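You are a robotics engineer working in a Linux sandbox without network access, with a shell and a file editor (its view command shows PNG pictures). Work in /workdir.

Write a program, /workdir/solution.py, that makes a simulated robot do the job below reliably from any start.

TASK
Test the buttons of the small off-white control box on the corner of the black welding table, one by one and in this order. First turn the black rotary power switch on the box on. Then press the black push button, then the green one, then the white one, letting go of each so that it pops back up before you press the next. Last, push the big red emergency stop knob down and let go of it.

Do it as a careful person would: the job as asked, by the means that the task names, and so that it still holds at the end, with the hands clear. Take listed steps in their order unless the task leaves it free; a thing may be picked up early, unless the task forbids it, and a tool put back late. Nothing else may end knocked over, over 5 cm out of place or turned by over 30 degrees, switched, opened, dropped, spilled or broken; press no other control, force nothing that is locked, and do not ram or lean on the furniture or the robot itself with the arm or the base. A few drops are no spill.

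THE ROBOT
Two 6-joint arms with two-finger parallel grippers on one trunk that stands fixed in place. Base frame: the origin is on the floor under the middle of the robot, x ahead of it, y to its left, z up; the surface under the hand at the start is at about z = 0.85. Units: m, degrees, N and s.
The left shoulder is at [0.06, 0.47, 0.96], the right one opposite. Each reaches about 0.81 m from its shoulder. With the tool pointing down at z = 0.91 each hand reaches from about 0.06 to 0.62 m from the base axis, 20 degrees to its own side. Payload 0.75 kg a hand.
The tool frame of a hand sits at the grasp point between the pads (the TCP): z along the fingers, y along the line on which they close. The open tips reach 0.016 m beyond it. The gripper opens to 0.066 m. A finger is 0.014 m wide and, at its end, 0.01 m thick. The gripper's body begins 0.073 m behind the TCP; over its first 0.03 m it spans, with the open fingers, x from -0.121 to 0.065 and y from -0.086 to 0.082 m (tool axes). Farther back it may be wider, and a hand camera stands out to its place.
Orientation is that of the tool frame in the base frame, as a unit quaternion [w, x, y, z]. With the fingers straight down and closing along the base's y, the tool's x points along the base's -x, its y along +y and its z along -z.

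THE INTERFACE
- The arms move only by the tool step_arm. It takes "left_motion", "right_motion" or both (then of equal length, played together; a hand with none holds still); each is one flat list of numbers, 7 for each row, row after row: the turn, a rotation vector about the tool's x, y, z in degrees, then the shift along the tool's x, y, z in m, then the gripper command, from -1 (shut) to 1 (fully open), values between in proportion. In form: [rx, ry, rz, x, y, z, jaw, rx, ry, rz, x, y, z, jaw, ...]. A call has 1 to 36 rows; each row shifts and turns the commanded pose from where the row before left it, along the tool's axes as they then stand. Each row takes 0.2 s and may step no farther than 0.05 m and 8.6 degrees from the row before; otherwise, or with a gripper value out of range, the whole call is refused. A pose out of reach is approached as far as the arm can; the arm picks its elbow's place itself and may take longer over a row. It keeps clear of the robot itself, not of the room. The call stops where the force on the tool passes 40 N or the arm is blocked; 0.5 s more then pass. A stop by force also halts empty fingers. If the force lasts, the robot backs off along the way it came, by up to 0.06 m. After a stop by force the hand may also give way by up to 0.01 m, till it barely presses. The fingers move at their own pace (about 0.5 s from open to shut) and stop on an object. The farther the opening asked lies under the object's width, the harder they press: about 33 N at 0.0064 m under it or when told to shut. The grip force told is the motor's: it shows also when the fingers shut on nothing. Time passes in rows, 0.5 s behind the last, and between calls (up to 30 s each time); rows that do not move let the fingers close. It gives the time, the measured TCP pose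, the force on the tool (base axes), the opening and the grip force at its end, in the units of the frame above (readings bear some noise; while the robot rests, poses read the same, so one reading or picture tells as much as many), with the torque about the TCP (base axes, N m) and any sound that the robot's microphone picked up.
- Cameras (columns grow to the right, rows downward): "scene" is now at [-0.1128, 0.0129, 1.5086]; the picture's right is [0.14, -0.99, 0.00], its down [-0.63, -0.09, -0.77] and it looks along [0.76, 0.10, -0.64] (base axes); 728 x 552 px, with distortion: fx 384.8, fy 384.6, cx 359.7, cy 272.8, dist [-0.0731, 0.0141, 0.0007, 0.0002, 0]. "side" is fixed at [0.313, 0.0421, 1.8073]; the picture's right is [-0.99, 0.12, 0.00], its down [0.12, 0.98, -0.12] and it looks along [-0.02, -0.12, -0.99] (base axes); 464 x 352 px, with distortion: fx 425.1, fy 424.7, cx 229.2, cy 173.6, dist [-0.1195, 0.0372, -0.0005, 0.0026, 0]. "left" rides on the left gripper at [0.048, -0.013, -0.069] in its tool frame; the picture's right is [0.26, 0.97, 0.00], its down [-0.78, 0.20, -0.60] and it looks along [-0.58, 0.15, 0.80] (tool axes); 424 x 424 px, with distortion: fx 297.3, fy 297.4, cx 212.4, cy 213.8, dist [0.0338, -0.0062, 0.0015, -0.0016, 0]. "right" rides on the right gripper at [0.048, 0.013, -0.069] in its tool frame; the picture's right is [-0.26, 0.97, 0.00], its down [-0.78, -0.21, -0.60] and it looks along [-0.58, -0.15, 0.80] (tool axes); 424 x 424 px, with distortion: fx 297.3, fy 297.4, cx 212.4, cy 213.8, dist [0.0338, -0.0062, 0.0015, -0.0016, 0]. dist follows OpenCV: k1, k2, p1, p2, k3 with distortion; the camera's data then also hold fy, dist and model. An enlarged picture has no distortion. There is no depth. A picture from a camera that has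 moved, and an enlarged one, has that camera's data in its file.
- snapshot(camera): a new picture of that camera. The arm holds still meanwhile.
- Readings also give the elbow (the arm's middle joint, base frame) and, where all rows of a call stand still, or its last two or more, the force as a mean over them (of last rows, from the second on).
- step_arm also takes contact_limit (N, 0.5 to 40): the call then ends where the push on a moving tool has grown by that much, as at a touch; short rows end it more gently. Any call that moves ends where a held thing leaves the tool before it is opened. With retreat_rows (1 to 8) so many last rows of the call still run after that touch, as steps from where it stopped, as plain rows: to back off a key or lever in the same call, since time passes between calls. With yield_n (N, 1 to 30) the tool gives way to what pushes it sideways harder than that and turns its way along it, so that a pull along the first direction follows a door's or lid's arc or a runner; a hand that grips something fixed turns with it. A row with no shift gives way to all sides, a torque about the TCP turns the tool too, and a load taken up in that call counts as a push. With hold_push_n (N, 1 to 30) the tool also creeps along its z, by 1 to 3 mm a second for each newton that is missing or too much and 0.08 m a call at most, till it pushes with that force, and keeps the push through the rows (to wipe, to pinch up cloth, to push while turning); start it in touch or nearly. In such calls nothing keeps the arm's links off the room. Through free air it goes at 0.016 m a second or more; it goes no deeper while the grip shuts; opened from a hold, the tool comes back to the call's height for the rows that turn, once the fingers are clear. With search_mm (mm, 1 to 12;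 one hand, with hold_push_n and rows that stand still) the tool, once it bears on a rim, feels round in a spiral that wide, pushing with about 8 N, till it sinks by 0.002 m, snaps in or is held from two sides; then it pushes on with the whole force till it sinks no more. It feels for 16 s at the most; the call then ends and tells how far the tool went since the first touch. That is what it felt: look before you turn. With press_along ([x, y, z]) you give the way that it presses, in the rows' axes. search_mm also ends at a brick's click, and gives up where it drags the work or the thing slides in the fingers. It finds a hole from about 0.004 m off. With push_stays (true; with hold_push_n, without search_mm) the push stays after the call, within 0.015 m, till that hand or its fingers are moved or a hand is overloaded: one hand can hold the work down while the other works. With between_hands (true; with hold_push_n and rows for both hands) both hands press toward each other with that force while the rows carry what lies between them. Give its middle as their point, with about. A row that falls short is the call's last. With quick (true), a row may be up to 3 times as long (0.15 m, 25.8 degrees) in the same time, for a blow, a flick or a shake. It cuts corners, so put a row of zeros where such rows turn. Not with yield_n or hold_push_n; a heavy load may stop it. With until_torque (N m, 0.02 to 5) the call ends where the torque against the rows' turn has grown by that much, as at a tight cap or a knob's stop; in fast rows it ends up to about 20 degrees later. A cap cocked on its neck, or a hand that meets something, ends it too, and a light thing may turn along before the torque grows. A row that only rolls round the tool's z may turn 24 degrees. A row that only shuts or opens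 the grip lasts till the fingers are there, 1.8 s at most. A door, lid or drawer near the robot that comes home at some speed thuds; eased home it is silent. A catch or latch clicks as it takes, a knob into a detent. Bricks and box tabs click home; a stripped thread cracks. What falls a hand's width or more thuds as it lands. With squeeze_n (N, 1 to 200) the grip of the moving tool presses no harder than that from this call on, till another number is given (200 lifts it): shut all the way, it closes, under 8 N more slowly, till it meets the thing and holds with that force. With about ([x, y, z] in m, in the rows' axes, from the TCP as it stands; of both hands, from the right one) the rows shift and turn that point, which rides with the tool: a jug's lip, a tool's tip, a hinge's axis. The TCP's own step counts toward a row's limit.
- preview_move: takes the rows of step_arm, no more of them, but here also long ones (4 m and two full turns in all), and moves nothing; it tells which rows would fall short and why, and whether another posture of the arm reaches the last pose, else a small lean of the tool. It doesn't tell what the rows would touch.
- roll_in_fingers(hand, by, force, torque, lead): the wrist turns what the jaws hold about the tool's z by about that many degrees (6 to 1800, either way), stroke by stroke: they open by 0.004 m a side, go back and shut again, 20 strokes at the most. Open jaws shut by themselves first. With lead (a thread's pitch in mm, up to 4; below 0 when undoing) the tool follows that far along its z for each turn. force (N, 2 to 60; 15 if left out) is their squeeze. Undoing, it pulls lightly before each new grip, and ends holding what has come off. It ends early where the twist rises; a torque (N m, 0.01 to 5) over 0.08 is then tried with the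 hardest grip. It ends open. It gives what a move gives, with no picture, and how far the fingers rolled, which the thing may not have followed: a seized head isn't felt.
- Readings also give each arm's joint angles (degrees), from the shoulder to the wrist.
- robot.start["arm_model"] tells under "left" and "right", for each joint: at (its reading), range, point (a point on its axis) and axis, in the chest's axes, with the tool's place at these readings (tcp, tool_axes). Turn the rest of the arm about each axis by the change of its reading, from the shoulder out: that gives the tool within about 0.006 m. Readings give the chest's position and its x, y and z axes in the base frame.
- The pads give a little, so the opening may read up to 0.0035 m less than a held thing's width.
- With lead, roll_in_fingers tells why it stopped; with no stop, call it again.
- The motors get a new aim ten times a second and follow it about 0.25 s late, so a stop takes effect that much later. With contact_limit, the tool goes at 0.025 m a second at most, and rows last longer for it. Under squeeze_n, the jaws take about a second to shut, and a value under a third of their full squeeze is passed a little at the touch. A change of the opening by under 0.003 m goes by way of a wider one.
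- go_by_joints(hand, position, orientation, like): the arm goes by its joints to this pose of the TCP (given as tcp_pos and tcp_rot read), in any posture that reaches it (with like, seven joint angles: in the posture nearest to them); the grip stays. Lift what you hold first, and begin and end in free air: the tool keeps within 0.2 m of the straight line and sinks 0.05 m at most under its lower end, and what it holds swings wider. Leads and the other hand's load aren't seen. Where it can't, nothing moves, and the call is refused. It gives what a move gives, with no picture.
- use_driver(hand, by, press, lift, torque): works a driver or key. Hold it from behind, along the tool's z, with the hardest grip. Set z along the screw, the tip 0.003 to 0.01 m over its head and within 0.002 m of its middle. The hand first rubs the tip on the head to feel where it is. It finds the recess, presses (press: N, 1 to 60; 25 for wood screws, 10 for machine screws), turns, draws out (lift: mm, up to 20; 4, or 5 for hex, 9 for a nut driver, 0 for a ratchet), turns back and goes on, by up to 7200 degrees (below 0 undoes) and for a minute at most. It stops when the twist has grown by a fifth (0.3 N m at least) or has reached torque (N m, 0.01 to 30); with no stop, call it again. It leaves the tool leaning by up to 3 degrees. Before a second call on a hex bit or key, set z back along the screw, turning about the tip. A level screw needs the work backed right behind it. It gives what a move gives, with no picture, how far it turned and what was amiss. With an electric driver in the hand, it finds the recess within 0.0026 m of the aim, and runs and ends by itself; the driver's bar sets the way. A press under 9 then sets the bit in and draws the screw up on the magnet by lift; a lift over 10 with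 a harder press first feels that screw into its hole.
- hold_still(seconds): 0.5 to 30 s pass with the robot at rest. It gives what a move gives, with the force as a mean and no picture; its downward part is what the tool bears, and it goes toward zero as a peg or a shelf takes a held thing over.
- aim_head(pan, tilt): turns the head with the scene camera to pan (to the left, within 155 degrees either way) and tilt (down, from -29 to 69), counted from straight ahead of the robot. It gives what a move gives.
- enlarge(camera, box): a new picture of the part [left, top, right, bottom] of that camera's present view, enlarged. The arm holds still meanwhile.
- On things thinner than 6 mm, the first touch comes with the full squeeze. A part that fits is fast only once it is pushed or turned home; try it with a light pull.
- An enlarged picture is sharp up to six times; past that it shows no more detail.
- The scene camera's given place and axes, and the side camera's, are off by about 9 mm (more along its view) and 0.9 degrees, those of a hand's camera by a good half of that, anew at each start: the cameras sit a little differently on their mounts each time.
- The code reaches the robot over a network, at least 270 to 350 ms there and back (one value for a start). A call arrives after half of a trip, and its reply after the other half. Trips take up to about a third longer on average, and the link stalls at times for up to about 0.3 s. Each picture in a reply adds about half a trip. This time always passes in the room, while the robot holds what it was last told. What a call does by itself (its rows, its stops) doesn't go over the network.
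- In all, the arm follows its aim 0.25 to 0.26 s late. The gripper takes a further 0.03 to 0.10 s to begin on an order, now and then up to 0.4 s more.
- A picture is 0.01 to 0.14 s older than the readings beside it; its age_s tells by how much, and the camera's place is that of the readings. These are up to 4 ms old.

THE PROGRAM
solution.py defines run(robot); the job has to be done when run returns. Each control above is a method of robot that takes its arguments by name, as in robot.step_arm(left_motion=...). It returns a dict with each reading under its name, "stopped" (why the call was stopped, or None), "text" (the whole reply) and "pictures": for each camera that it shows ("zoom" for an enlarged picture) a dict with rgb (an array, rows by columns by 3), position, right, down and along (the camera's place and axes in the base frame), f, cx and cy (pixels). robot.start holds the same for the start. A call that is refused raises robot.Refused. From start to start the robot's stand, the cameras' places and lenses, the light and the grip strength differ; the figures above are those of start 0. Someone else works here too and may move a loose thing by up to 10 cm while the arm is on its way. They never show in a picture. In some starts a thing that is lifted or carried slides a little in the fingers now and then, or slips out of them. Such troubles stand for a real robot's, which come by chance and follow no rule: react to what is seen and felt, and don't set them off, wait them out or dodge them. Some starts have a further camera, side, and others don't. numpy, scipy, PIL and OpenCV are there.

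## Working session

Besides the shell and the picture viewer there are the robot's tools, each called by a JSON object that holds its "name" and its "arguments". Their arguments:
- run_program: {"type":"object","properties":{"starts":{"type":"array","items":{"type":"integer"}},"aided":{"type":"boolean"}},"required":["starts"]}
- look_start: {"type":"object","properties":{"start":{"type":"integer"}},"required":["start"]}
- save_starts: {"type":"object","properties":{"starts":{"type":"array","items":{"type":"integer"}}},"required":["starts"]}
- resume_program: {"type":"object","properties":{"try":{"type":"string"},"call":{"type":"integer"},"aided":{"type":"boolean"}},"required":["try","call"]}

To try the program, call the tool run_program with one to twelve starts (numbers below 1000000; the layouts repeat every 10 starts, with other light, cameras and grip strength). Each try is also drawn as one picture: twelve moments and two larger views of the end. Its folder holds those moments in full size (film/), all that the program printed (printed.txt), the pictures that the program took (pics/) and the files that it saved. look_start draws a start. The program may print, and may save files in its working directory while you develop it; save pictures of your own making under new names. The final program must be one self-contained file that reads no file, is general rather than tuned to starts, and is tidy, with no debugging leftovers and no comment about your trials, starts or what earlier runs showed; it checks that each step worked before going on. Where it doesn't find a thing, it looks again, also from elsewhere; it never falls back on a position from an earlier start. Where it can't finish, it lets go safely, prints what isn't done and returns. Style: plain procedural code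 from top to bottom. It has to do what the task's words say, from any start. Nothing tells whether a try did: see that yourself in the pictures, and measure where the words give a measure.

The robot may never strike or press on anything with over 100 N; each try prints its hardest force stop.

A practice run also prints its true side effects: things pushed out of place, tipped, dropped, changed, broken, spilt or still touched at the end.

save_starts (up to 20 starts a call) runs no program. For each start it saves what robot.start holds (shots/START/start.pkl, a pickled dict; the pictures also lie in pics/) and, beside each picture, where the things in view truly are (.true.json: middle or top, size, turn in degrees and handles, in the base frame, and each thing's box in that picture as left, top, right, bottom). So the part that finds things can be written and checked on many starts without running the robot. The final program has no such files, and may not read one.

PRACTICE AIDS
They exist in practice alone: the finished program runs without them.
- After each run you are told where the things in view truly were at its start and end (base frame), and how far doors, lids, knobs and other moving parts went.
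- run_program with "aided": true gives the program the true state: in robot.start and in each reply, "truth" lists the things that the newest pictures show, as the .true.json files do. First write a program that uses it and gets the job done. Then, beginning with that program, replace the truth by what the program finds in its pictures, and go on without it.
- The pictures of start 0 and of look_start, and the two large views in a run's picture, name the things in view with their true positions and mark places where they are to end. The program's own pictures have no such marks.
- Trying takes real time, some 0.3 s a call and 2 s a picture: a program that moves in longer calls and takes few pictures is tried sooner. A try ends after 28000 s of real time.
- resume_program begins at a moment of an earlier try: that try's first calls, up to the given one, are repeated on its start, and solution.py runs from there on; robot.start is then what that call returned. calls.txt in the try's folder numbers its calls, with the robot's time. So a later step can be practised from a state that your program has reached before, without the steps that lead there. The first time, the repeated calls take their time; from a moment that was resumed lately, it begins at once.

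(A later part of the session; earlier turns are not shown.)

```bash
cd /workdir && sed -n 260,318p dev/main.py; awk 'length>120{print FILENAME": "FNR}' dev/main.py; python -m pyflakes dev/main.py 2>&1 | head; ls; ls dev
```

```text
def box_guesses(view):
    """Rough poses of the box, from each red spot beside yellow that has a green spot at the right distance."""
    white = np.maximum(np.percentile(view["rgb"], 92, axis=(0, 1)), 1)
    balanced = np.clip(view["rgb"] * white.mean() / white, 0, 255).astype(np.uint8)
    hue, saturation, value = np.moveaxis(cv2.cvtColor(balanced, cv2.COLOR_RGB2HSV), 2, 0)
    red = ((hue < 8) | (hue > 170)) & (saturation > 110) & (value > 70)
    yellow = (hue > 15) & (hue < 38) & (saturation > 90) & (value > 70)
    green = (hue > 48) & (hue < 85) & (saturation > 60) & (value > 45)

    def on_level(pixel, z):
        ray = view["axes"] @ np.r_[(pixel - view["centre"]) / view["f"], 1.0]
        return view["position"] + ray * (z - view["position"][2]) / min(ray[2], -1e-3)

    span = np.subtract(KNOB, BUTTONS["green"])
    guesses = []
    for knob in blobs(red & (cv2.dilate(yellow.astype(np.uint8), np.ones((31, 31), np.uint8)) > 0)):
        for button in blobs(green):
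            start = on_level(button, ROUGH_FACE_Z + BUTTON_TOP)
            seen = (on_level(knob, ROUGH_FACE_Z + KNOB_TOP - 0.006) - start)[:2]
            misfit = abs(np.linalg.norm(seen) / np.linalg.norm(span) - 1)
            if misfit < 0.3:
                rot = yaw(np.degrees(np.arctan2(seen[1], seen[0]) - np.arctan2(span[1], span[0])))
                guesses.append((misfit, rot, start - rot @ np.r_[BUTTONS["green"], BUTTON_TOP]))
    return [guess[1:] for guess in sorted(guesses, key=lambda guess: guess[0])[:4]]


# ---------------------------------------------------------------- moving

def tool_pose(reading, hand):
    w, x, y, z = reading[hand + "_tcp_rot"]
    return np.array(reading[hand + "_tcp_pos"]), Rotation.from_quat([x, y, z, w]).as_matrix()


def new_arm(start, hand):
    """'rot' and 'mount' place the tool in its camera's frame; 'lean' turns the read axes into the true ones."""
    view = view_of(start["pictures"][hand])
    position, axes = tool_pose(start, hand)
    mount = view["axes"].T @ (position - view["position"])
    return {"hand": hand, "rot": view["axes"].T @ axes, "mount": mount, "true_mount": mount, "lean": np.eye(3),
            "shoulder": np.add(start["chest position"], start["arm_model"][hand]["point"][1]),
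            "heading": -90 * SIDE[hand], "jaw": HALF_OPEN}


def tip_place(job, arm):
    """The fingertips' middle in the box's frame, by the last reading."""
    position, axes = tool_pose(job["reading"], arm["hand"])
    return job["rot"].T @ (position + axes @ TIP - job["origin"])


def push_of(job, arm):
    return job["reading"][arm["hand"] + "_contact_force"][2]


def width_of(job, arm):
    return job["reading"][arm["hand"] + "_width"]


def step(job, arm, shift=(0, 0, 0), spin=(0, 0, 0), pace=0.02, rest=0):
    """Shifts the tool (base axes) and turns it (tool axes, radians) in one call, and listens for a click."""
python3.13: No module named pyflakes
dev
pics
runs
shots
solution.py
start0
P.json
ba.py
consist.py
core.py
e1.py
e2.py
ed.py
faults.py
faults2.py
fin.py
fing.py
fits.pkl
fits2.pkl
geo.py
hooks.py
lib0.py
looks.py
looks2.py
m1.py
main.py
main_v1.py
main_v2.py
main_v3.py
main_v4.py
mont.py
mot1.py
rep.py
scenetest.py
t1.py
t2.py
t3.py
vis.py
```

```bash
cd /workdir && cp dev/main.py solution.py && python - <<'E'
import ast,collections
src=open('solution.py').read()
t=ast.parse(src)
loads=collections.Counter(n.id for n in ast.walk(t) if isinstance(n,ast.Name) and isinstance(n.ctx,ast.Load))
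stores={n.id for n in ast.walk(t) if isinstance(n,ast.Name) and isinstance(n.ctx,ast.Store)}|{n.name for n in ast.walk(t) if isinstance(n,ast.FunctionDef)}
print('unused:',[s for s in stores if not loads[s]])
for w in ('open(','truth','pickle','imwrite','trial','start 0'):
    print(w,[i+1 for i,l in enumerate(src.splitlines()) if w in l])
E
```

```text
unused: ['run', '_']
open( []
truth []
pickle []
imwrite []
trial [214, 215, 216]
start 0 []
```

```bash
cd /workdir && sed -i 's/\btrial\b/other/g' dev/main.py && sed -n 202,218p dev/main.py && cp dev/main.py solution.py && python -c "import solution" && md5sum solution.py
```

```text
def match_box(view, shapes, rot, shift, pivot, covers, spread):
    """Fits the box from its expected pose and, failing that, from the likeliest shifts across the picture."""
    best = fit_box(view, shapes, rot, shift, pivot, covers, spread, (16, 12, 8, 5, 3, 3))
    points, normals, _ = outline(view, shapes, rot, shift, covers, spacing=8.0)
    steps = np.linspace(-2 * spread[1], 2 * spread[1], 33)
    shifts = np.array([[x, y, 0.0] for x in steps for y in steps])
    scores = contrast(view, project(view, points + shifts[:, None]), normals, 7)
    for _ in range(6):
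        if best[2] > 0.85:
            break
        pick = shifts[scores.argmax()]
        scores[np.linalg.norm(shifts - pick, axis=1) < 0.4 * spread[1]] = -np.inf
        other = fit_box(view, shapes, rot, shift + pick, pivot, covers, spread, (24, 16, 12, 8, 5, 3, 3))
        if other[2] > best[2] + 0.05:
            best = other
    return best

4785a92e3b4d74fb772b1aae9062c300  solution.py
```

{"name": "run_program", "arguments": {"starts": [2000,2001,2002,2003,2004,2005,2006,2007,2008,2009,2010,2011]}}

```text
start 2000: the program ran to its end; ended at 115 s after 89 calls; force stops 0; side effects: none; picture: runs/015_start2000/film.png
truly, at the start (base frame, m): axis power switch middle [0.44, 0.055, 0.915], turned to 0.0 degrees (shut 0.0, open 90.0); axis near button middle [0.385, 0.062, 0.91], slid to -0.0 (shut 0.0, open 0.004); axis home button middle [0.385, 0.012, 0.91], slid to -0.0 (shut 0.0, open 0.004); axis far button middle [0.385, -0.038, 0.91], slid to -0.0 (shut 0.0, open 0.004); emergency stop knob middle [0.44, -0.117, 0.932], slid to 0.0 (shut 0.0, open 0.007)
truly, at the end (base frame, m): axis power switch middle [0.44, 0.055, 0.915], turned to 90.0 degrees (shut 0.0, open 90.0); axis near button middle [0.385, 0.062, 0.91], slid to -0.0 (shut 0.0, open 0.004); axis home button middle [0.385, 0.012, 0.91], slid to -0.0 (shut 0.0, open 0.004); axis far button middle [0.385, -0.038, 0.91], slid to -0.0 (shut 0.0, open 0.004); emergency stop knob middle [0.44, -0.117, 0.925], slid to 0.007 (shut 0.0, open 0.007)
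truly, parts that move: axis power switch turns from 0 (shut) to 90 (open) degrees: 0 at the start, 0 to 90 on the way, 90 at the end; axis near button slides from 0 (shut) to 4 (open) mm: -0 at the start, -0 to 4 on the way, -0 at the end; axis home button slides from 0 (shut) to 4 (open) mm: -0 at the start, -0 to 4 on the way, -0 at the end; axis far button slides from 0 (shut) to 4 (open) mm: -0 at the start, -0 to 4 on the way, -0 at the end; emergency stop knob slides from 0 (shut) to 7 (open) mm: 0 at the start, 0 to 7 on the way, 7 at the end; axis carriage slides from 0 (shut) to 1300 (open) mm: -194.4 at the start, -194.4 to -167 on the way, -167 at the end
done: power switch
done: black button
done: green button
done: white button
done: emergency stop

start 2001: the program ran to its end; ended at 131 s after 90 calls; force stops 0; side effects: none; picture: runs/015_start2001/film.png
truly, at the start (base frame, m): axis power switch middle [0.49, 0.105, 0.915], turned to 0.0 degrees (shut 0.0, open 90.0); axis near button middle [0.435, 0.112, 0.91], slid to -0.0 (shut 0.0, open 0.004); axis home button middle [0.435, 0.062, 0.91], slid to -0.0 (shut 0.0, open 0.004); axis far button middle [0.435, 0.012, 0.91], slid to -0.0 (shut 0.0, open 0.004); emergency stop knob middle [0.49, -0.067, 0.932], slid to 0.0 (shut 0.0, open 0.007)
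truly, at the end (base frame, m): axis power switch middle [0.49, 0.105, 0.915], turned to 90.0 degrees (shut 0.0, open 90.0); axis near button middle [0.435, 0.112, 0.91], slid to -0.0 (shut 0.0, open 0.004); axis home button middle [0.435, 0.062, 0.91], slid to -0.0 (shut 0.0, open 0.004); axis far button middle [0.435, 0.012, 0.91], slid to -0.0 (shut 0.0, open 0.004); emergency stop knob middle [0.49, -0.067, 0.925], slid to 0.007 (shut 0.0, open 0.007)
truly, parts that move: axis power switch turns from 0 (shut) to 90 (open) degrees: 0 at the start, 0 to 90 on the way, 90 at the end; axis near button slides from 0 (shut) to 4 (open) mm: -0 at the start, -0 to 4 on the way, -0 at the end; axis home button slides from 0 (shut) to 4 (open) mm: -0 at the start, -0 to 4 on the way, -0 at the end; axis far button slides from 0 (shut) to 4 (open) mm: -0 at the start, -0 to 4 on the way, -0 at the end; emergency stop knob slides from 0 (shut) to 7 (open) mm: 0 at the start, 0 to 7 on the way, 7 at the end; axis carriage slides from 0 (shut) to 1300 (open) mm: -194.4 at the start, -194.4 to -153.2 on the way, -153.2 at the end
done: power switch
done: black button
done: green button
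done: white button
done: emergency stop

start 2002: the program ran to its end; ended at 125 s after 91 calls; force stops 0; side effects: none; picture: runs/015_start2002/film.png
truly, at the start (base frame, m): axis power switch middle [0.44, 0.105, 0.915], turned to 0.0 degrees (shut 0.0, open 90.0); axis near button middle [0.385, 0.112, 0.91], slid to -0.0 (shut 0.0, open 0.004); axis home button middle [0.385, 0.062, 0.91], slid to -0.0 (shut 0.0, open 0.004); axis far button middle [0.385, 0.012, 0.91], slid to -0.0 (shut 0.0, open 0.004); emergency stop knob middle [0.44, -0.066, 0.932], slid to 0.0 (shut 0.0, open 0.007)
truly, at the end (base frame, m): axis power switch middle [0.44, 0.105, 0.915], turned to 90.0 degrees (shut 0.0, open 90.0); axis near button middle [0.385, 0.112, 0.91], slid to -0.0 (shut 0.0, open 0.004); axis home button middle [0.385, 0.062, 0.91], slid to -0.0 (shut 0.0, open 0.004); axis far button middle [0.385, 0.012, 0.91], slid to -0.0 (shut 0.0, open 0.004); emergency stop knob middle [0.44, -0.066, 0.925], slid to 0.007 (shut 0.0, open 0.007)
truly, parts that move: axis power switch turns from 0 (shut) to 90 (open) degrees: 0 at the start, 0 to 90 on the way, 90 at the end; axis near button slides from 0 (shut) to 4 (open) mm: -0 at the start, -0 to 4 on the way, -0 at the end; axis home button slides from 0 (shut) to 4 (open) mm: -0 at the start, -0 to 4 on the way, -0 at the end; axis far button slides from 0 (shut) to 4 (open) mm: -0 at the start, -0 to 4 on the way, -0 at the end; emergency stop knob slides from 0 (shut) to 7 (open) mm: 0 at the start, 0 to 7 on the way, 7 at the end; axis carriage slides from 0 (shut) to 1300 (open) mm: -194.4 at the start, -194.4 to -166.8 on the way, -166.8 at the end
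done: power switch
done: black button
done: green button
done: white button
done: emergency stop

start 2003: the program ran to its end; ended at 112 s after 87 calls; force stops 0; side effects: none; picture: runs/015_start2003/film.png
truly, at the start (base frame, m): axis power switch middle [0.44, 0.055, 0.915], turned to 0.0 degrees (shut 0.0, open 90.0); axis near button middle [0.385, 0.062, 0.91], slid to -0.0 (shut 0.0, open 0.004); axis home button middle [0.385, 0.012, 0.91], slid to -0.0 (shut 0.0, open 0.004); axis far button middle [0.385, -0.038, 0.91], slid to -0.0 (shut 0.0, open 0.004); emergency stop knob middle [0.44, -0.117, 0.932], slid to 0.0 (shut 0.0, open 0.007)
truly, at the end (base frame, m): axis power switch middle [0.44, 0.055, 0.915], turned to 90.0 degrees (shut 0.0, open 90.0); axis near button middle [0.385, 0.062, 0.91], slid to -0.0 (shut 0.0, open 0.004); axis home button middle [0.385, 0.012, 0.91], slid to -0.0 (shut 0.0, open 0.004); axis far button middle [0.385, -0.038, 0.91], slid to -0.0 (shut 0.0, open 0.004); emergency stop knob middle [0.44, -0.117, 0.925], slid to 0.007 (shut 0.0, open 0.007)
truly, parts that move: axis power switch turns from 0 (shut) to 90 (open) degrees: 0 at the start, 0 to 90 on the way, 90 at the end; axis near button slides from 0 (shut) to 4 (open) mm: -0 at the start, -0 to 4 on the way, -0 at the end; axis home button slides from 0 (shut) to 4 (open) mm: -0 at the start, -0 to 4 on the way, -0 at the end; axis far button slides from 0 (shut) to 4 (open) mm: -0 at the start, -0 to 4 on the way, -0 at the end; emergency stop knob slides from 0 (shut) to 7 (open) mm: 0 at the start, 0 to 7 on the way, 7 at the end; axis carriage slides from 0 (shut) to 1300 (open) mm: -194.4 at the start,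 -194.4 to -155.4 on the way, -155.4 at the end
done: power switch
done: black button
done: green button
done: white button
done: emergency stop

start 2004: the program ran to its end; ended at 121 s after 86 calls; force stops 0; side effects: none; picture: runs/015_start2004/film.png
truly, at the start (base frame, m): axis power switch middle [0.49, 0.105, 0.915], turned to 0.0 degrees (shut 0.0, open 90.0); axis near button middle [0.435, 0.112, 0.91], slid to -0.0 (shut 0.0, open 0.004); axis home button middle [0.435, 0.062, 0.91], slid to -0.0 (shut 0.0, open 0.004); axis far button middle [0.435, 0.012, 0.91], slid to -0.0 (shut 0.0, open 0.004); emergency stop knob middle [0.49, -0.066, 0.932], slid to 0.0 (shut 0.0, open 0.007)
truly, at the end (base frame, m): axis power switch middle [0.49, 0.105, 0.915], turned to 90.0 degrees (shut 0.0, open 90.0); axis near button middle [0.435, 0.112, 0.91], slid to -0.0 (shut 0.0, open 0.004); axis home button middle [0.435, 0.062, 0.91], slid to -0.0 (shut 0.0, open 0.004); axis far button middle [0.435, 0.012, 0.91], slid to -0.0 (shut 0.0, open 0.004); emergency stop knob middle [0.49, -0.066, 0.925], slid to 0.007 (shut 0.0, open 0.007)
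truly, parts that move: axis power switch turns from 0 (shut) to 90 (open) degrees: 0 at the start, 0 to 90 on the way, 90 at the end; axis near button slides from 0 (shut) to 4 (open) mm: -0 at the start, -0 to 4 on the way, -0 at the end; axis home button slides from 0 (shut) to 4 (open) mm: -0 at the start, -0 to 4 on the way, -0 at the end; axis far button slides from 0 (shut) to 4 (open) mm: -0 at the start, -0 to 4 on the way, -0 at the end; emergency stop knob slides from 0 (shut) to 7 (open) mm: 0 at the start, 0 to 7 on the way, 7 at the end; axis carriage slides from 0 (shut) to 1300 (open) mm: -164 at the start, -194.4 to -164 on the way, -171.2 at the end
done: power switch
done: black button
done: green button
done: white button
done: emergency stop

start 2005: the program ran to its end; ended at 122 s after 93 calls; force stops 0; side effects: none; picture: runs/015_start2005/film.png
truly, at the start (base frame, m): axis power switch middle [0.44, 0.105, 0.915], turned to 0.0 degrees (shut 0.0, open 90.0); axis near button middle [0.385, 0.112, 0.91], slid to -0.0 (shut 0.0, open 0.004); axis home button middle [0.385, 0.062, 0.91], slid to -0.0 (shut 0.0, open 0.004); axis far button middle [0.385, 0.012, 0.91], slid to -0.0 (shut 0.0, open 0.004); emergency stop knob middle [0.44, -0.066, 0.932], slid to 0.0 (shut 0.0, open 0.007)
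truly, at the end (base frame, m): axis power switch middle [0.44, 0.105, 0.915], turned to 90.0 degrees (shut 0.0, open 90.0); axis near button middle [0.385, 0.112, 0.91], slid to -0.0 (shut 0.0, open 0.004); axis home button middle [0.385, 0.062, 0.91], slid to -0.0 (shut 0.0, open 0.004); axis far button middle [0.385, 0.012, 0.91], slid to -0.0 (shut 0.0, open 0.004); emergency stop knob middle [0.44, -0.066, 0.925], slid to 0.007 (shut 0.0, open 0.007)
truly, parts that move: axis power switch turns from 0 (shut) to 90 (open) degrees: 0 at the start, 0 to 90 on the way, 90 at the end; axis near button slides from 0 (shut) to 4 (open) mm: -0 at the start, -0 to 4 on the way, -0 at the end; axis home button slides from 0 (shut) to 4 (open) mm: -0 at the start, -0 to 4 on the way, -0 at the end; axis far button slides from 0 (shut) to 4 (open) mm: -0 at the start, -0 to 4 on the way, -0 at the end; emergency stop knob slides from 0 (shut) to 7 (open) mm: 0 at the start, 0 to 7 on the way, 7 at the end; axis carriage slides from 0 (shut) to 1300 (open) mm: -194.4 at the start, -194.4 to -167.2 on the way, -167.2 at the end
done: power switch
done: black button
done: green button
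done: white button
done: emergency stop

start 2006: the program ran to its end; ended at 121 s after 87 calls; force stops 0; side effects: none; picture: runs/015_start2006/film.png
truly, at the start (base frame, m): axis power switch middle [0.44, 0.055, 0.915], turned to 0.0 degrees (shut 0.0, open 90.0); axis near button middle [0.385, 0.062, 0.91], slid to -0.0 (shut 0.0, open 0.004); axis home button middle [0.385, 0.012, 0.91], slid to -0.0 (shut 0.0, open 0.004); axis far button middle [0.385, -0.038, 0.91], slid to -0.0 (shut 0.0, open 0.004); emergency stop knob middle [0.44, -0.116, 0.932], slid to 0.0 (shut 0.0, open 0.007)
truly, at the end (base frame, m): axis power switch middle [0.44, 0.055, 0.915], turned to 90.0 degrees (shut 0.0, open 90.0); axis near button middle [0.385, 0.062, 0.91], slid to -0.0 (shut 0.0, open 0.004); axis home button middle [0.385, 0.012, 0.91], slid to -0.0 (shut 0.0, open 0.004); axis far button middle [0.385, -0.038, 0.91], slid to -0.0 (shut 0.0, open 0.004); emergency stop knob middle [0.44, -0.116, 0.925], slid to 0.007 (shut 0.0, open 0.007)
truly, parts that move: axis power switch turns from 0 (shut) to 90 (open) degrees: 0 at the start, 0 to 90 on the way, 90 at the end; axis near button slides from 0 (shut) to 4 (open) mm: -0 at the start, -0 to 4 on the way, -0 at the end; axis home button slides from 0 (shut) to 4 (open) mm: -0 at the start, -0 to 4 on the way, -0 at the end; axis far button slides from 0 (shut) to 4 (open) mm: -0 at the start, -0 to 4 on the way, -0 at the end; emergency stop knob slides from 0 (shut) to 7 (open) mm: 0 at the start, 0 to 7 on the way, 7 at the end; axis carriage slides from 0 (shut) to 1300 (open) mm: -194.4 at the start, -194.4 to -170.6 on the way, -170.6 at the end
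done: power switch
done: black button
done: green button
done: white button
done: emergency stop

start 2007: the program ran to its end; ended at 116 s after 88 calls; force stops 0; side effects: none; picture: runs/015_start2007/film.png
truly, at the start (base frame, m): axis power switch middle [0.49, 0.105, 0.915], turned to 0.0 degrees (shut 0.0, open 90.0); axis near button middle [0.435, 0.112, 0.91], slid to -0.0 (shut 0.0, open 0.004); axis home button middle [0.435, 0.062, 0.91], slid to -0.0 (shut 0.0, open 0.004); axis far button middle [0.435, 0.012, 0.91], slid to -0.0 (shut 0.0, open 0.004); emergency stop knob middle [0.49, -0.067, 0.932], slid to 0.0 (shut 0.0, open 0.007)
truly, at the end (base frame, m): axis power switch middle [0.49, 0.105, 0.915], turned to 90.0 degrees (shut 0.0, open 90.0); axis near button middle [0.435, 0.112, 0.91], slid to -0.0 (shut 0.0, open 0.004); axis home button middle [0.435, 0.062, 0.91], slid to -0.0 (shut 0.0, open 0.004); axis far button middle [0.435, 0.012, 0.91], slid to -0.0 (shut 0.0, open 0.004); emergency stop knob middle [0.49, -0.067, 0.925], slid to 0.007 (shut 0.0, open 0.007)
truly, parts that move: axis power switch turns from 0 (shut) to 90 (open) degrees: 0 at the start, 0 to 90 on the way, 90 at the end; axis near button slides from 0 (shut) to 4 (open) mm: -0 at the start, -0 to 4 on the way, -0 at the end; axis home button slides from 0 (shut) to 4 (open) mm: -0 at the start, -0 to 4 on the way, -0 at the end; axis far button slides from 0 (shut) to 4 (open) mm: -0 at the start, -0 to 4 on the way, -0 at the end; emergency stop knob slides from 0 (shut) to 7 (open) mm: 0 at the start, 0 to 7 on the way, 7 at the end; axis carriage slides from 0 (shut) to 1300 (open) mm: -170 at the start, -194.4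 to -162 on the way, -162 at the end
done: power switch
done: black button
done: green button
done: white button
done: emergency stop

start 2008: the program ran to its end; ended at 122 s after 93 calls; force stops 0; side effects: none; picture: runs/015_start2008/film.png
truly, at the start (base frame, m): axis power switch middle [0.44, 0.105, 0.915], turned to 0.0 degrees (shut 0.0, open 90.0); axis near button middle [0.385, 0.112, 0.91], slid to -0.0 (shut 0.0, open 0.004); axis home button middle [0.385, 0.062, 0.91], slid to -0.0 (shut 0.0, open 0.004); axis far button middle [0.385, 0.012, 0.91], slid to -0.0 (shut 0.0, open 0.004); emergency stop knob middle [0.44, -0.066, 0.932], slid to 0.0 (shut 0.0, open 0.007)
truly, at the end (base frame, m): axis power switch middle [0.44, 0.105, 0.915], turned to 90.0 degrees (shut 0.0, open 90.0); axis near button middle [0.385, 0.112, 0.91], slid to -0.0 (shut 0.0, open 0.004); axis home button middle [0.385, 0.062, 0.91], slid to -0.0 (shut 0.0, open 0.004); axis far button middle [0.385, 0.012, 0.91], slid to -0.0 (shut 0.0, open 0.004); emergency stop knob middle [0.44, -0.066, 0.925], slid to 0.007 (shut 0.0, open 0.007)
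truly, parts that move: axis power switch turns from 0 (shut) to 90 (open) degrees: 0 at the start, 0 to 90 on the way, 90 at the end; axis near button slides from 0 (shut) to 4 (open) mm: -0 at the start, -0 to 4 on the way, -0 at the end; axis home button slides from 0 (shut) to 4 (open) mm: -0 at the start, -0 to 4 on the way, -0 at the end; axis far button slides from 0 (shut) to 4 (open) mm: -0 at the start, -0 to 4 on the way, -0 at the end; emergency stop knob slides from 0 (shut) to 7 (open) mm: 0 at the start, 0 to 7 on the way, 7 at the end; axis carriage slides from 0 (shut) to 1300 (open) mm: -194.4 at the start, -194.4 to -177.8 on the way, -177.8 at the end
done: power switch
done: black button
done: green button
done: white button
done: emergency stop

start 2009: the program ran to its end; ended at 115 s after 88 calls; force stops 0; side effects: none; picture: runs/015_start2009/film.png
truly, at the start (base frame, m): axis power switch middle [0.44, 0.055, 0.915], turned to 0.0 degrees (shut 0.0, open 90.0); axis near button middle [0.385, 0.062, 0.91], slid to -0.0 (shut 0.0, open 0.004); axis home button middle [0.385, 0.012, 0.91], slid to -0.0 (shut 0.0, open 0.004); axis far button middle [0.385, -0.038, 0.91], slid to -0.0 (shut 0.0, open 0.004); emergency stop knob middle [0.44, -0.116, 0.932], slid to 0.0 (shut 0.0, open 0.007)
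truly, at the end (base frame, m): axis power switch middle [0.44, 0.055, 0.915], turned to 89.7 degrees (shut 0.0, open 90.0); axis near button middle [0.385, 0.062, 0.91], slid to -0.0 (shut 0.0, open 0.004); axis home button middle [0.385, 0.012, 0.91], slid to -0.0 (shut 0.0, open 0.004); axis far button middle [0.385, -0.038, 0.91], slid to -0.0 (shut 0.0, open 0.004); emergency stop knob middle [0.44, -0.116, 0.925], slid to 0.007 (shut 0.0, open 0.007)
truly, parts that move: axis power switch turns from 0 (shut) to 90 (open) degrees: 0 at the start, 0 to 89.7 on the way, 89.7 at the end; axis near button slides from 0 (shut) to 4 (open) mm: -0 at the start, -0 to 4 on the way, -0 at the end; axis home button slides from 0 (shut) to 4 (open) mm: -0 at the start, -0 to 4 on the way, -0 at the end; axis far button slides from 0 (shut) to 4 (open) mm: -0 at the start, -0 to 4 on the way, -0 at the end; emergency stop knob slides from 0 (shut) to 7 (open) mm: 0 at the start, 0 to 7 on the way, 7 at the end; axis carriage slides from 0 (shut) to 1300 (open) mm: -194.4 at the start, -194.4 to -161.2 on the way, -161.2 at the end
done: power switch
done: black button
done: green button
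done: white button
done: emergency stop

start 2010: the program ran to its end; ended at 118 s after 90 calls; force stops 0; side effects: none; picture: runs/015_start2010/film.png
truly, at the start (base frame, m): axis power switch middle [0.44, 0.055, 0.915], turned to 0.0 degrees (shut 0.0, open 90.0); axis near button middle [0.385, 0.062, 0.91], slid to -0.0 (shut 0.0, open 0.004); axis home button middle [0.385, 0.012, 0.91], slid to -0.0 (shut 0.0, open 0.004); axis far button middle [0.385, -0.038, 0.91], slid to -0.0 (shut 0.0, open 0.004); emergency stop knob middle [0.44, -0.117, 0.932], slid to 0.0 (shut 0.0, open 0.007)
truly, at the end (base frame, m): axis power switch middle [0.44, 0.055, 0.915], turned to 90.0 degrees (shut 0.0, open 90.0); axis near button middle [0.385, 0.062, 0.91], slid to -0.0 (shut 0.0, open 0.004); axis home button middle [0.385, 0.012, 0.91], slid to -0.0 (shut 0.0, open 0.004); axis far button middle [0.385, -0.038, 0.91], slid to -0.0 (shut 0.0, open 0.004); emergency stop knob middle [0.44, -0.117, 0.925], slid to 0.007 (shut 0.0, open 0.007)
truly, parts that move: axis power switch turns from 0 (shut) to 90 (open) degrees: 0 at the start, 0 to 90 on the way, 90 at the end; axis near button slides from 0 (shut) to 4 (open) mm: -0 at the start, -0 to 4 on the way, -0 at the end; axis home button slides from 0 (shut) to 4 (open) mm: -0 at the start, -0 to 4 on the way, -0 at the end; axis far button slides from 0 (shut) to 4 (open) mm: -0 at the start, -0 to 4 on the way, -0 at the end; emergency stop knob slides from 0 (shut) to 7 (open) mm: 0 at the start, 0 to 7 on the way, 7 at the end; axis carriage slides from 0 (shut) to 1300 (open) mm: -194.4 at the start, -194.4 to -165.2 on the way, -165.2 at the end
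done: power switch
done: black button
done: green button
done: white button
done: emergency stop

start 2011: the program ran to its end; ended at 119 s after 91 calls; force stops 0; side effects: none; picture: runs/015_start2011/film.png
truly, at the start (base frame, m): axis power switch middle [0.49, 0.105, 0.915], turned to 0.0 degrees (shut 0.0, open 90.0); axis near button middle [0.435, 0.112, 0.91], slid to -0.0 (shut 0.0, open 0.004); axis home button middle [0.435, 0.062, 0.91], slid to -0.0 (shut 0.0, open 0.004); axis far button middle [0.435, 0.012, 0.91], slid to -0.0 (shut 0.0, open 0.004); emergency stop knob middle [0.49, -0.067, 0.932], slid to 0.0 (shut 0.0, open 0.007)
truly, at the end (base frame, m): axis power switch middle [0.49, 0.105, 0.915], turned to 90.0 degrees (shut 0.0, open 90.0); axis near button middle [0.435, 0.112, 0.91], slid to -0.0 (shut 0.0, open 0.004); axis home button middle [0.435, 0.062, 0.91], slid to -0.0 (shut 0.0, open 0.004); axis far button middle [0.435, 0.012, 0.91], slid to -0.0 (shut 0.0, open 0.004); emergency stop knob middle [0.49, -0.067, 0.925], slid to 0.007 (shut 0.0, open 0.007)
truly, parts that move: axis power switch turns from 0 (shut) to 90 (open) degrees: 0 at the start, 0 to 90 on the way, 90 at the end; axis near button slides from 0 (shut) to 4 (open) mm: -0 at the start, -0 to 4 on the way, -0 at the end; axis home button slides from 0 (shut) to 4 (open) mm: -0 at the start, -0 to 4 on the way, -0 at the end; axis far button slides from 0 (shut) to 4 (open) mm: -0 at the start, -0 to 4 on the way, -0 at the end; emergency stop knob slides from 0 (shut) to 7 (open) mm: 0 at the start, 0 to 7 on the way, 7 at the end; axis carriage slides from 0 (shut) to 1300 (open) mm: -194.4 at the start, -194.4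 to -160.2 on the way, -160.2 at the end
done: power switch
done: black button
done: green button
done: white button
done: emergency stop
```

View /workdir/runs/015_start2009/film.png

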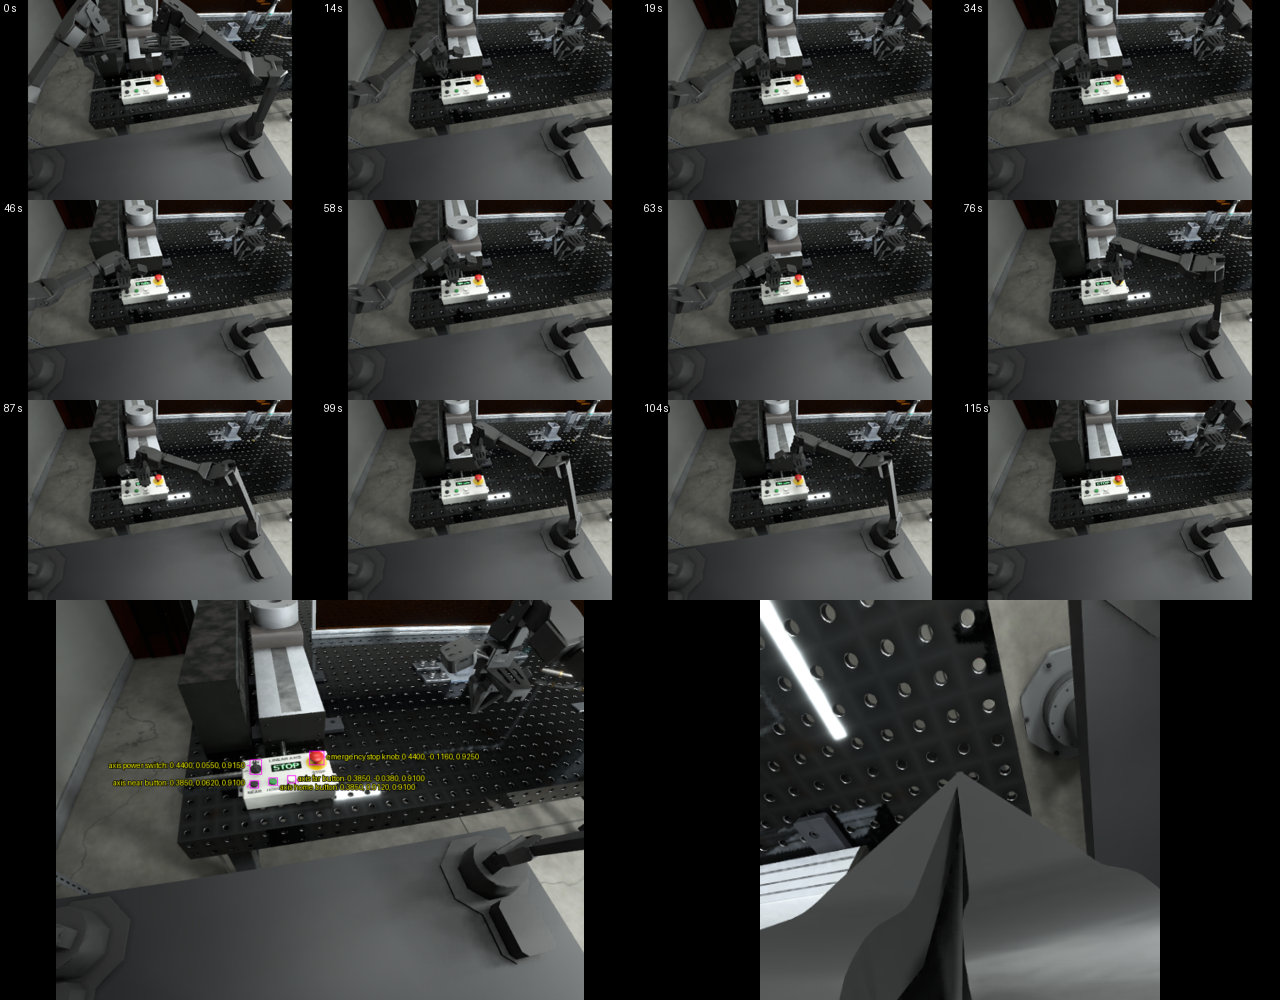

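```bash
cd /workdir && md5sum solution.py dev/main.py && ls runs/015_start2009 runs/015_start2009/film && for d in runs/015_*; do echo $d $(grep -ci 'stop' $d/calls.txt) $(wc -l < $d/printed.txt); done; head -20 runs/015_start2009/calls.txt | cut -c1-200
```

```text
4785a92e3b4d74fb772b1aae9062c300  solution.py
4785a92e3b4d74fb772b1aae9062c300  dev/main.py
runs/015_start2009:
calls.txt
film
film.png
pics
printed.txt
solution.py

runs/015_start2009/film:
00_0s.png
01_14s.png
02_19s.png
03_34s.png
04_46s.png
05_58s.png
06_63s.png
07_76s.png
08_87s.png
09_99s.png
10_104s.png
11_115s.png
runs/015_start2000 0 5
runs/015_start2001 0 5
runs/015_start2002 0 5
runs/015_start2003 0 5
runs/015_start2004 0 5
runs/015_start2005 0 5
runs/015_start2006 0 5
runs/015_start2007 0 5
runs/015_start2008 0 5
runs/015_start2009 0 5
runs/015_start2010 0 5
runs/015_start2011 0 5
1 3.4 s step_arm
2 6.8 s step_arm
3 7.1 s snapshot
4 9.2 s step_arm
5 9.4 s snapshot
6 11.2 s step_arm
7 11.5 s snapshot
8 13.8 s step_arm
9 14.1 s snapshot
10 15.9 s step_arm
11 17.1 s step_arm
12 18.1 s step_arm
13 19.4 s step_arm
14 20.3 s step_arm
15 22.1 s step_arm
16 25.5 s step_arm
17 27.3 s step_arm
18 28.8 s step_arm
19 29.8 s step_arm
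20 30.1 s snapshot
```

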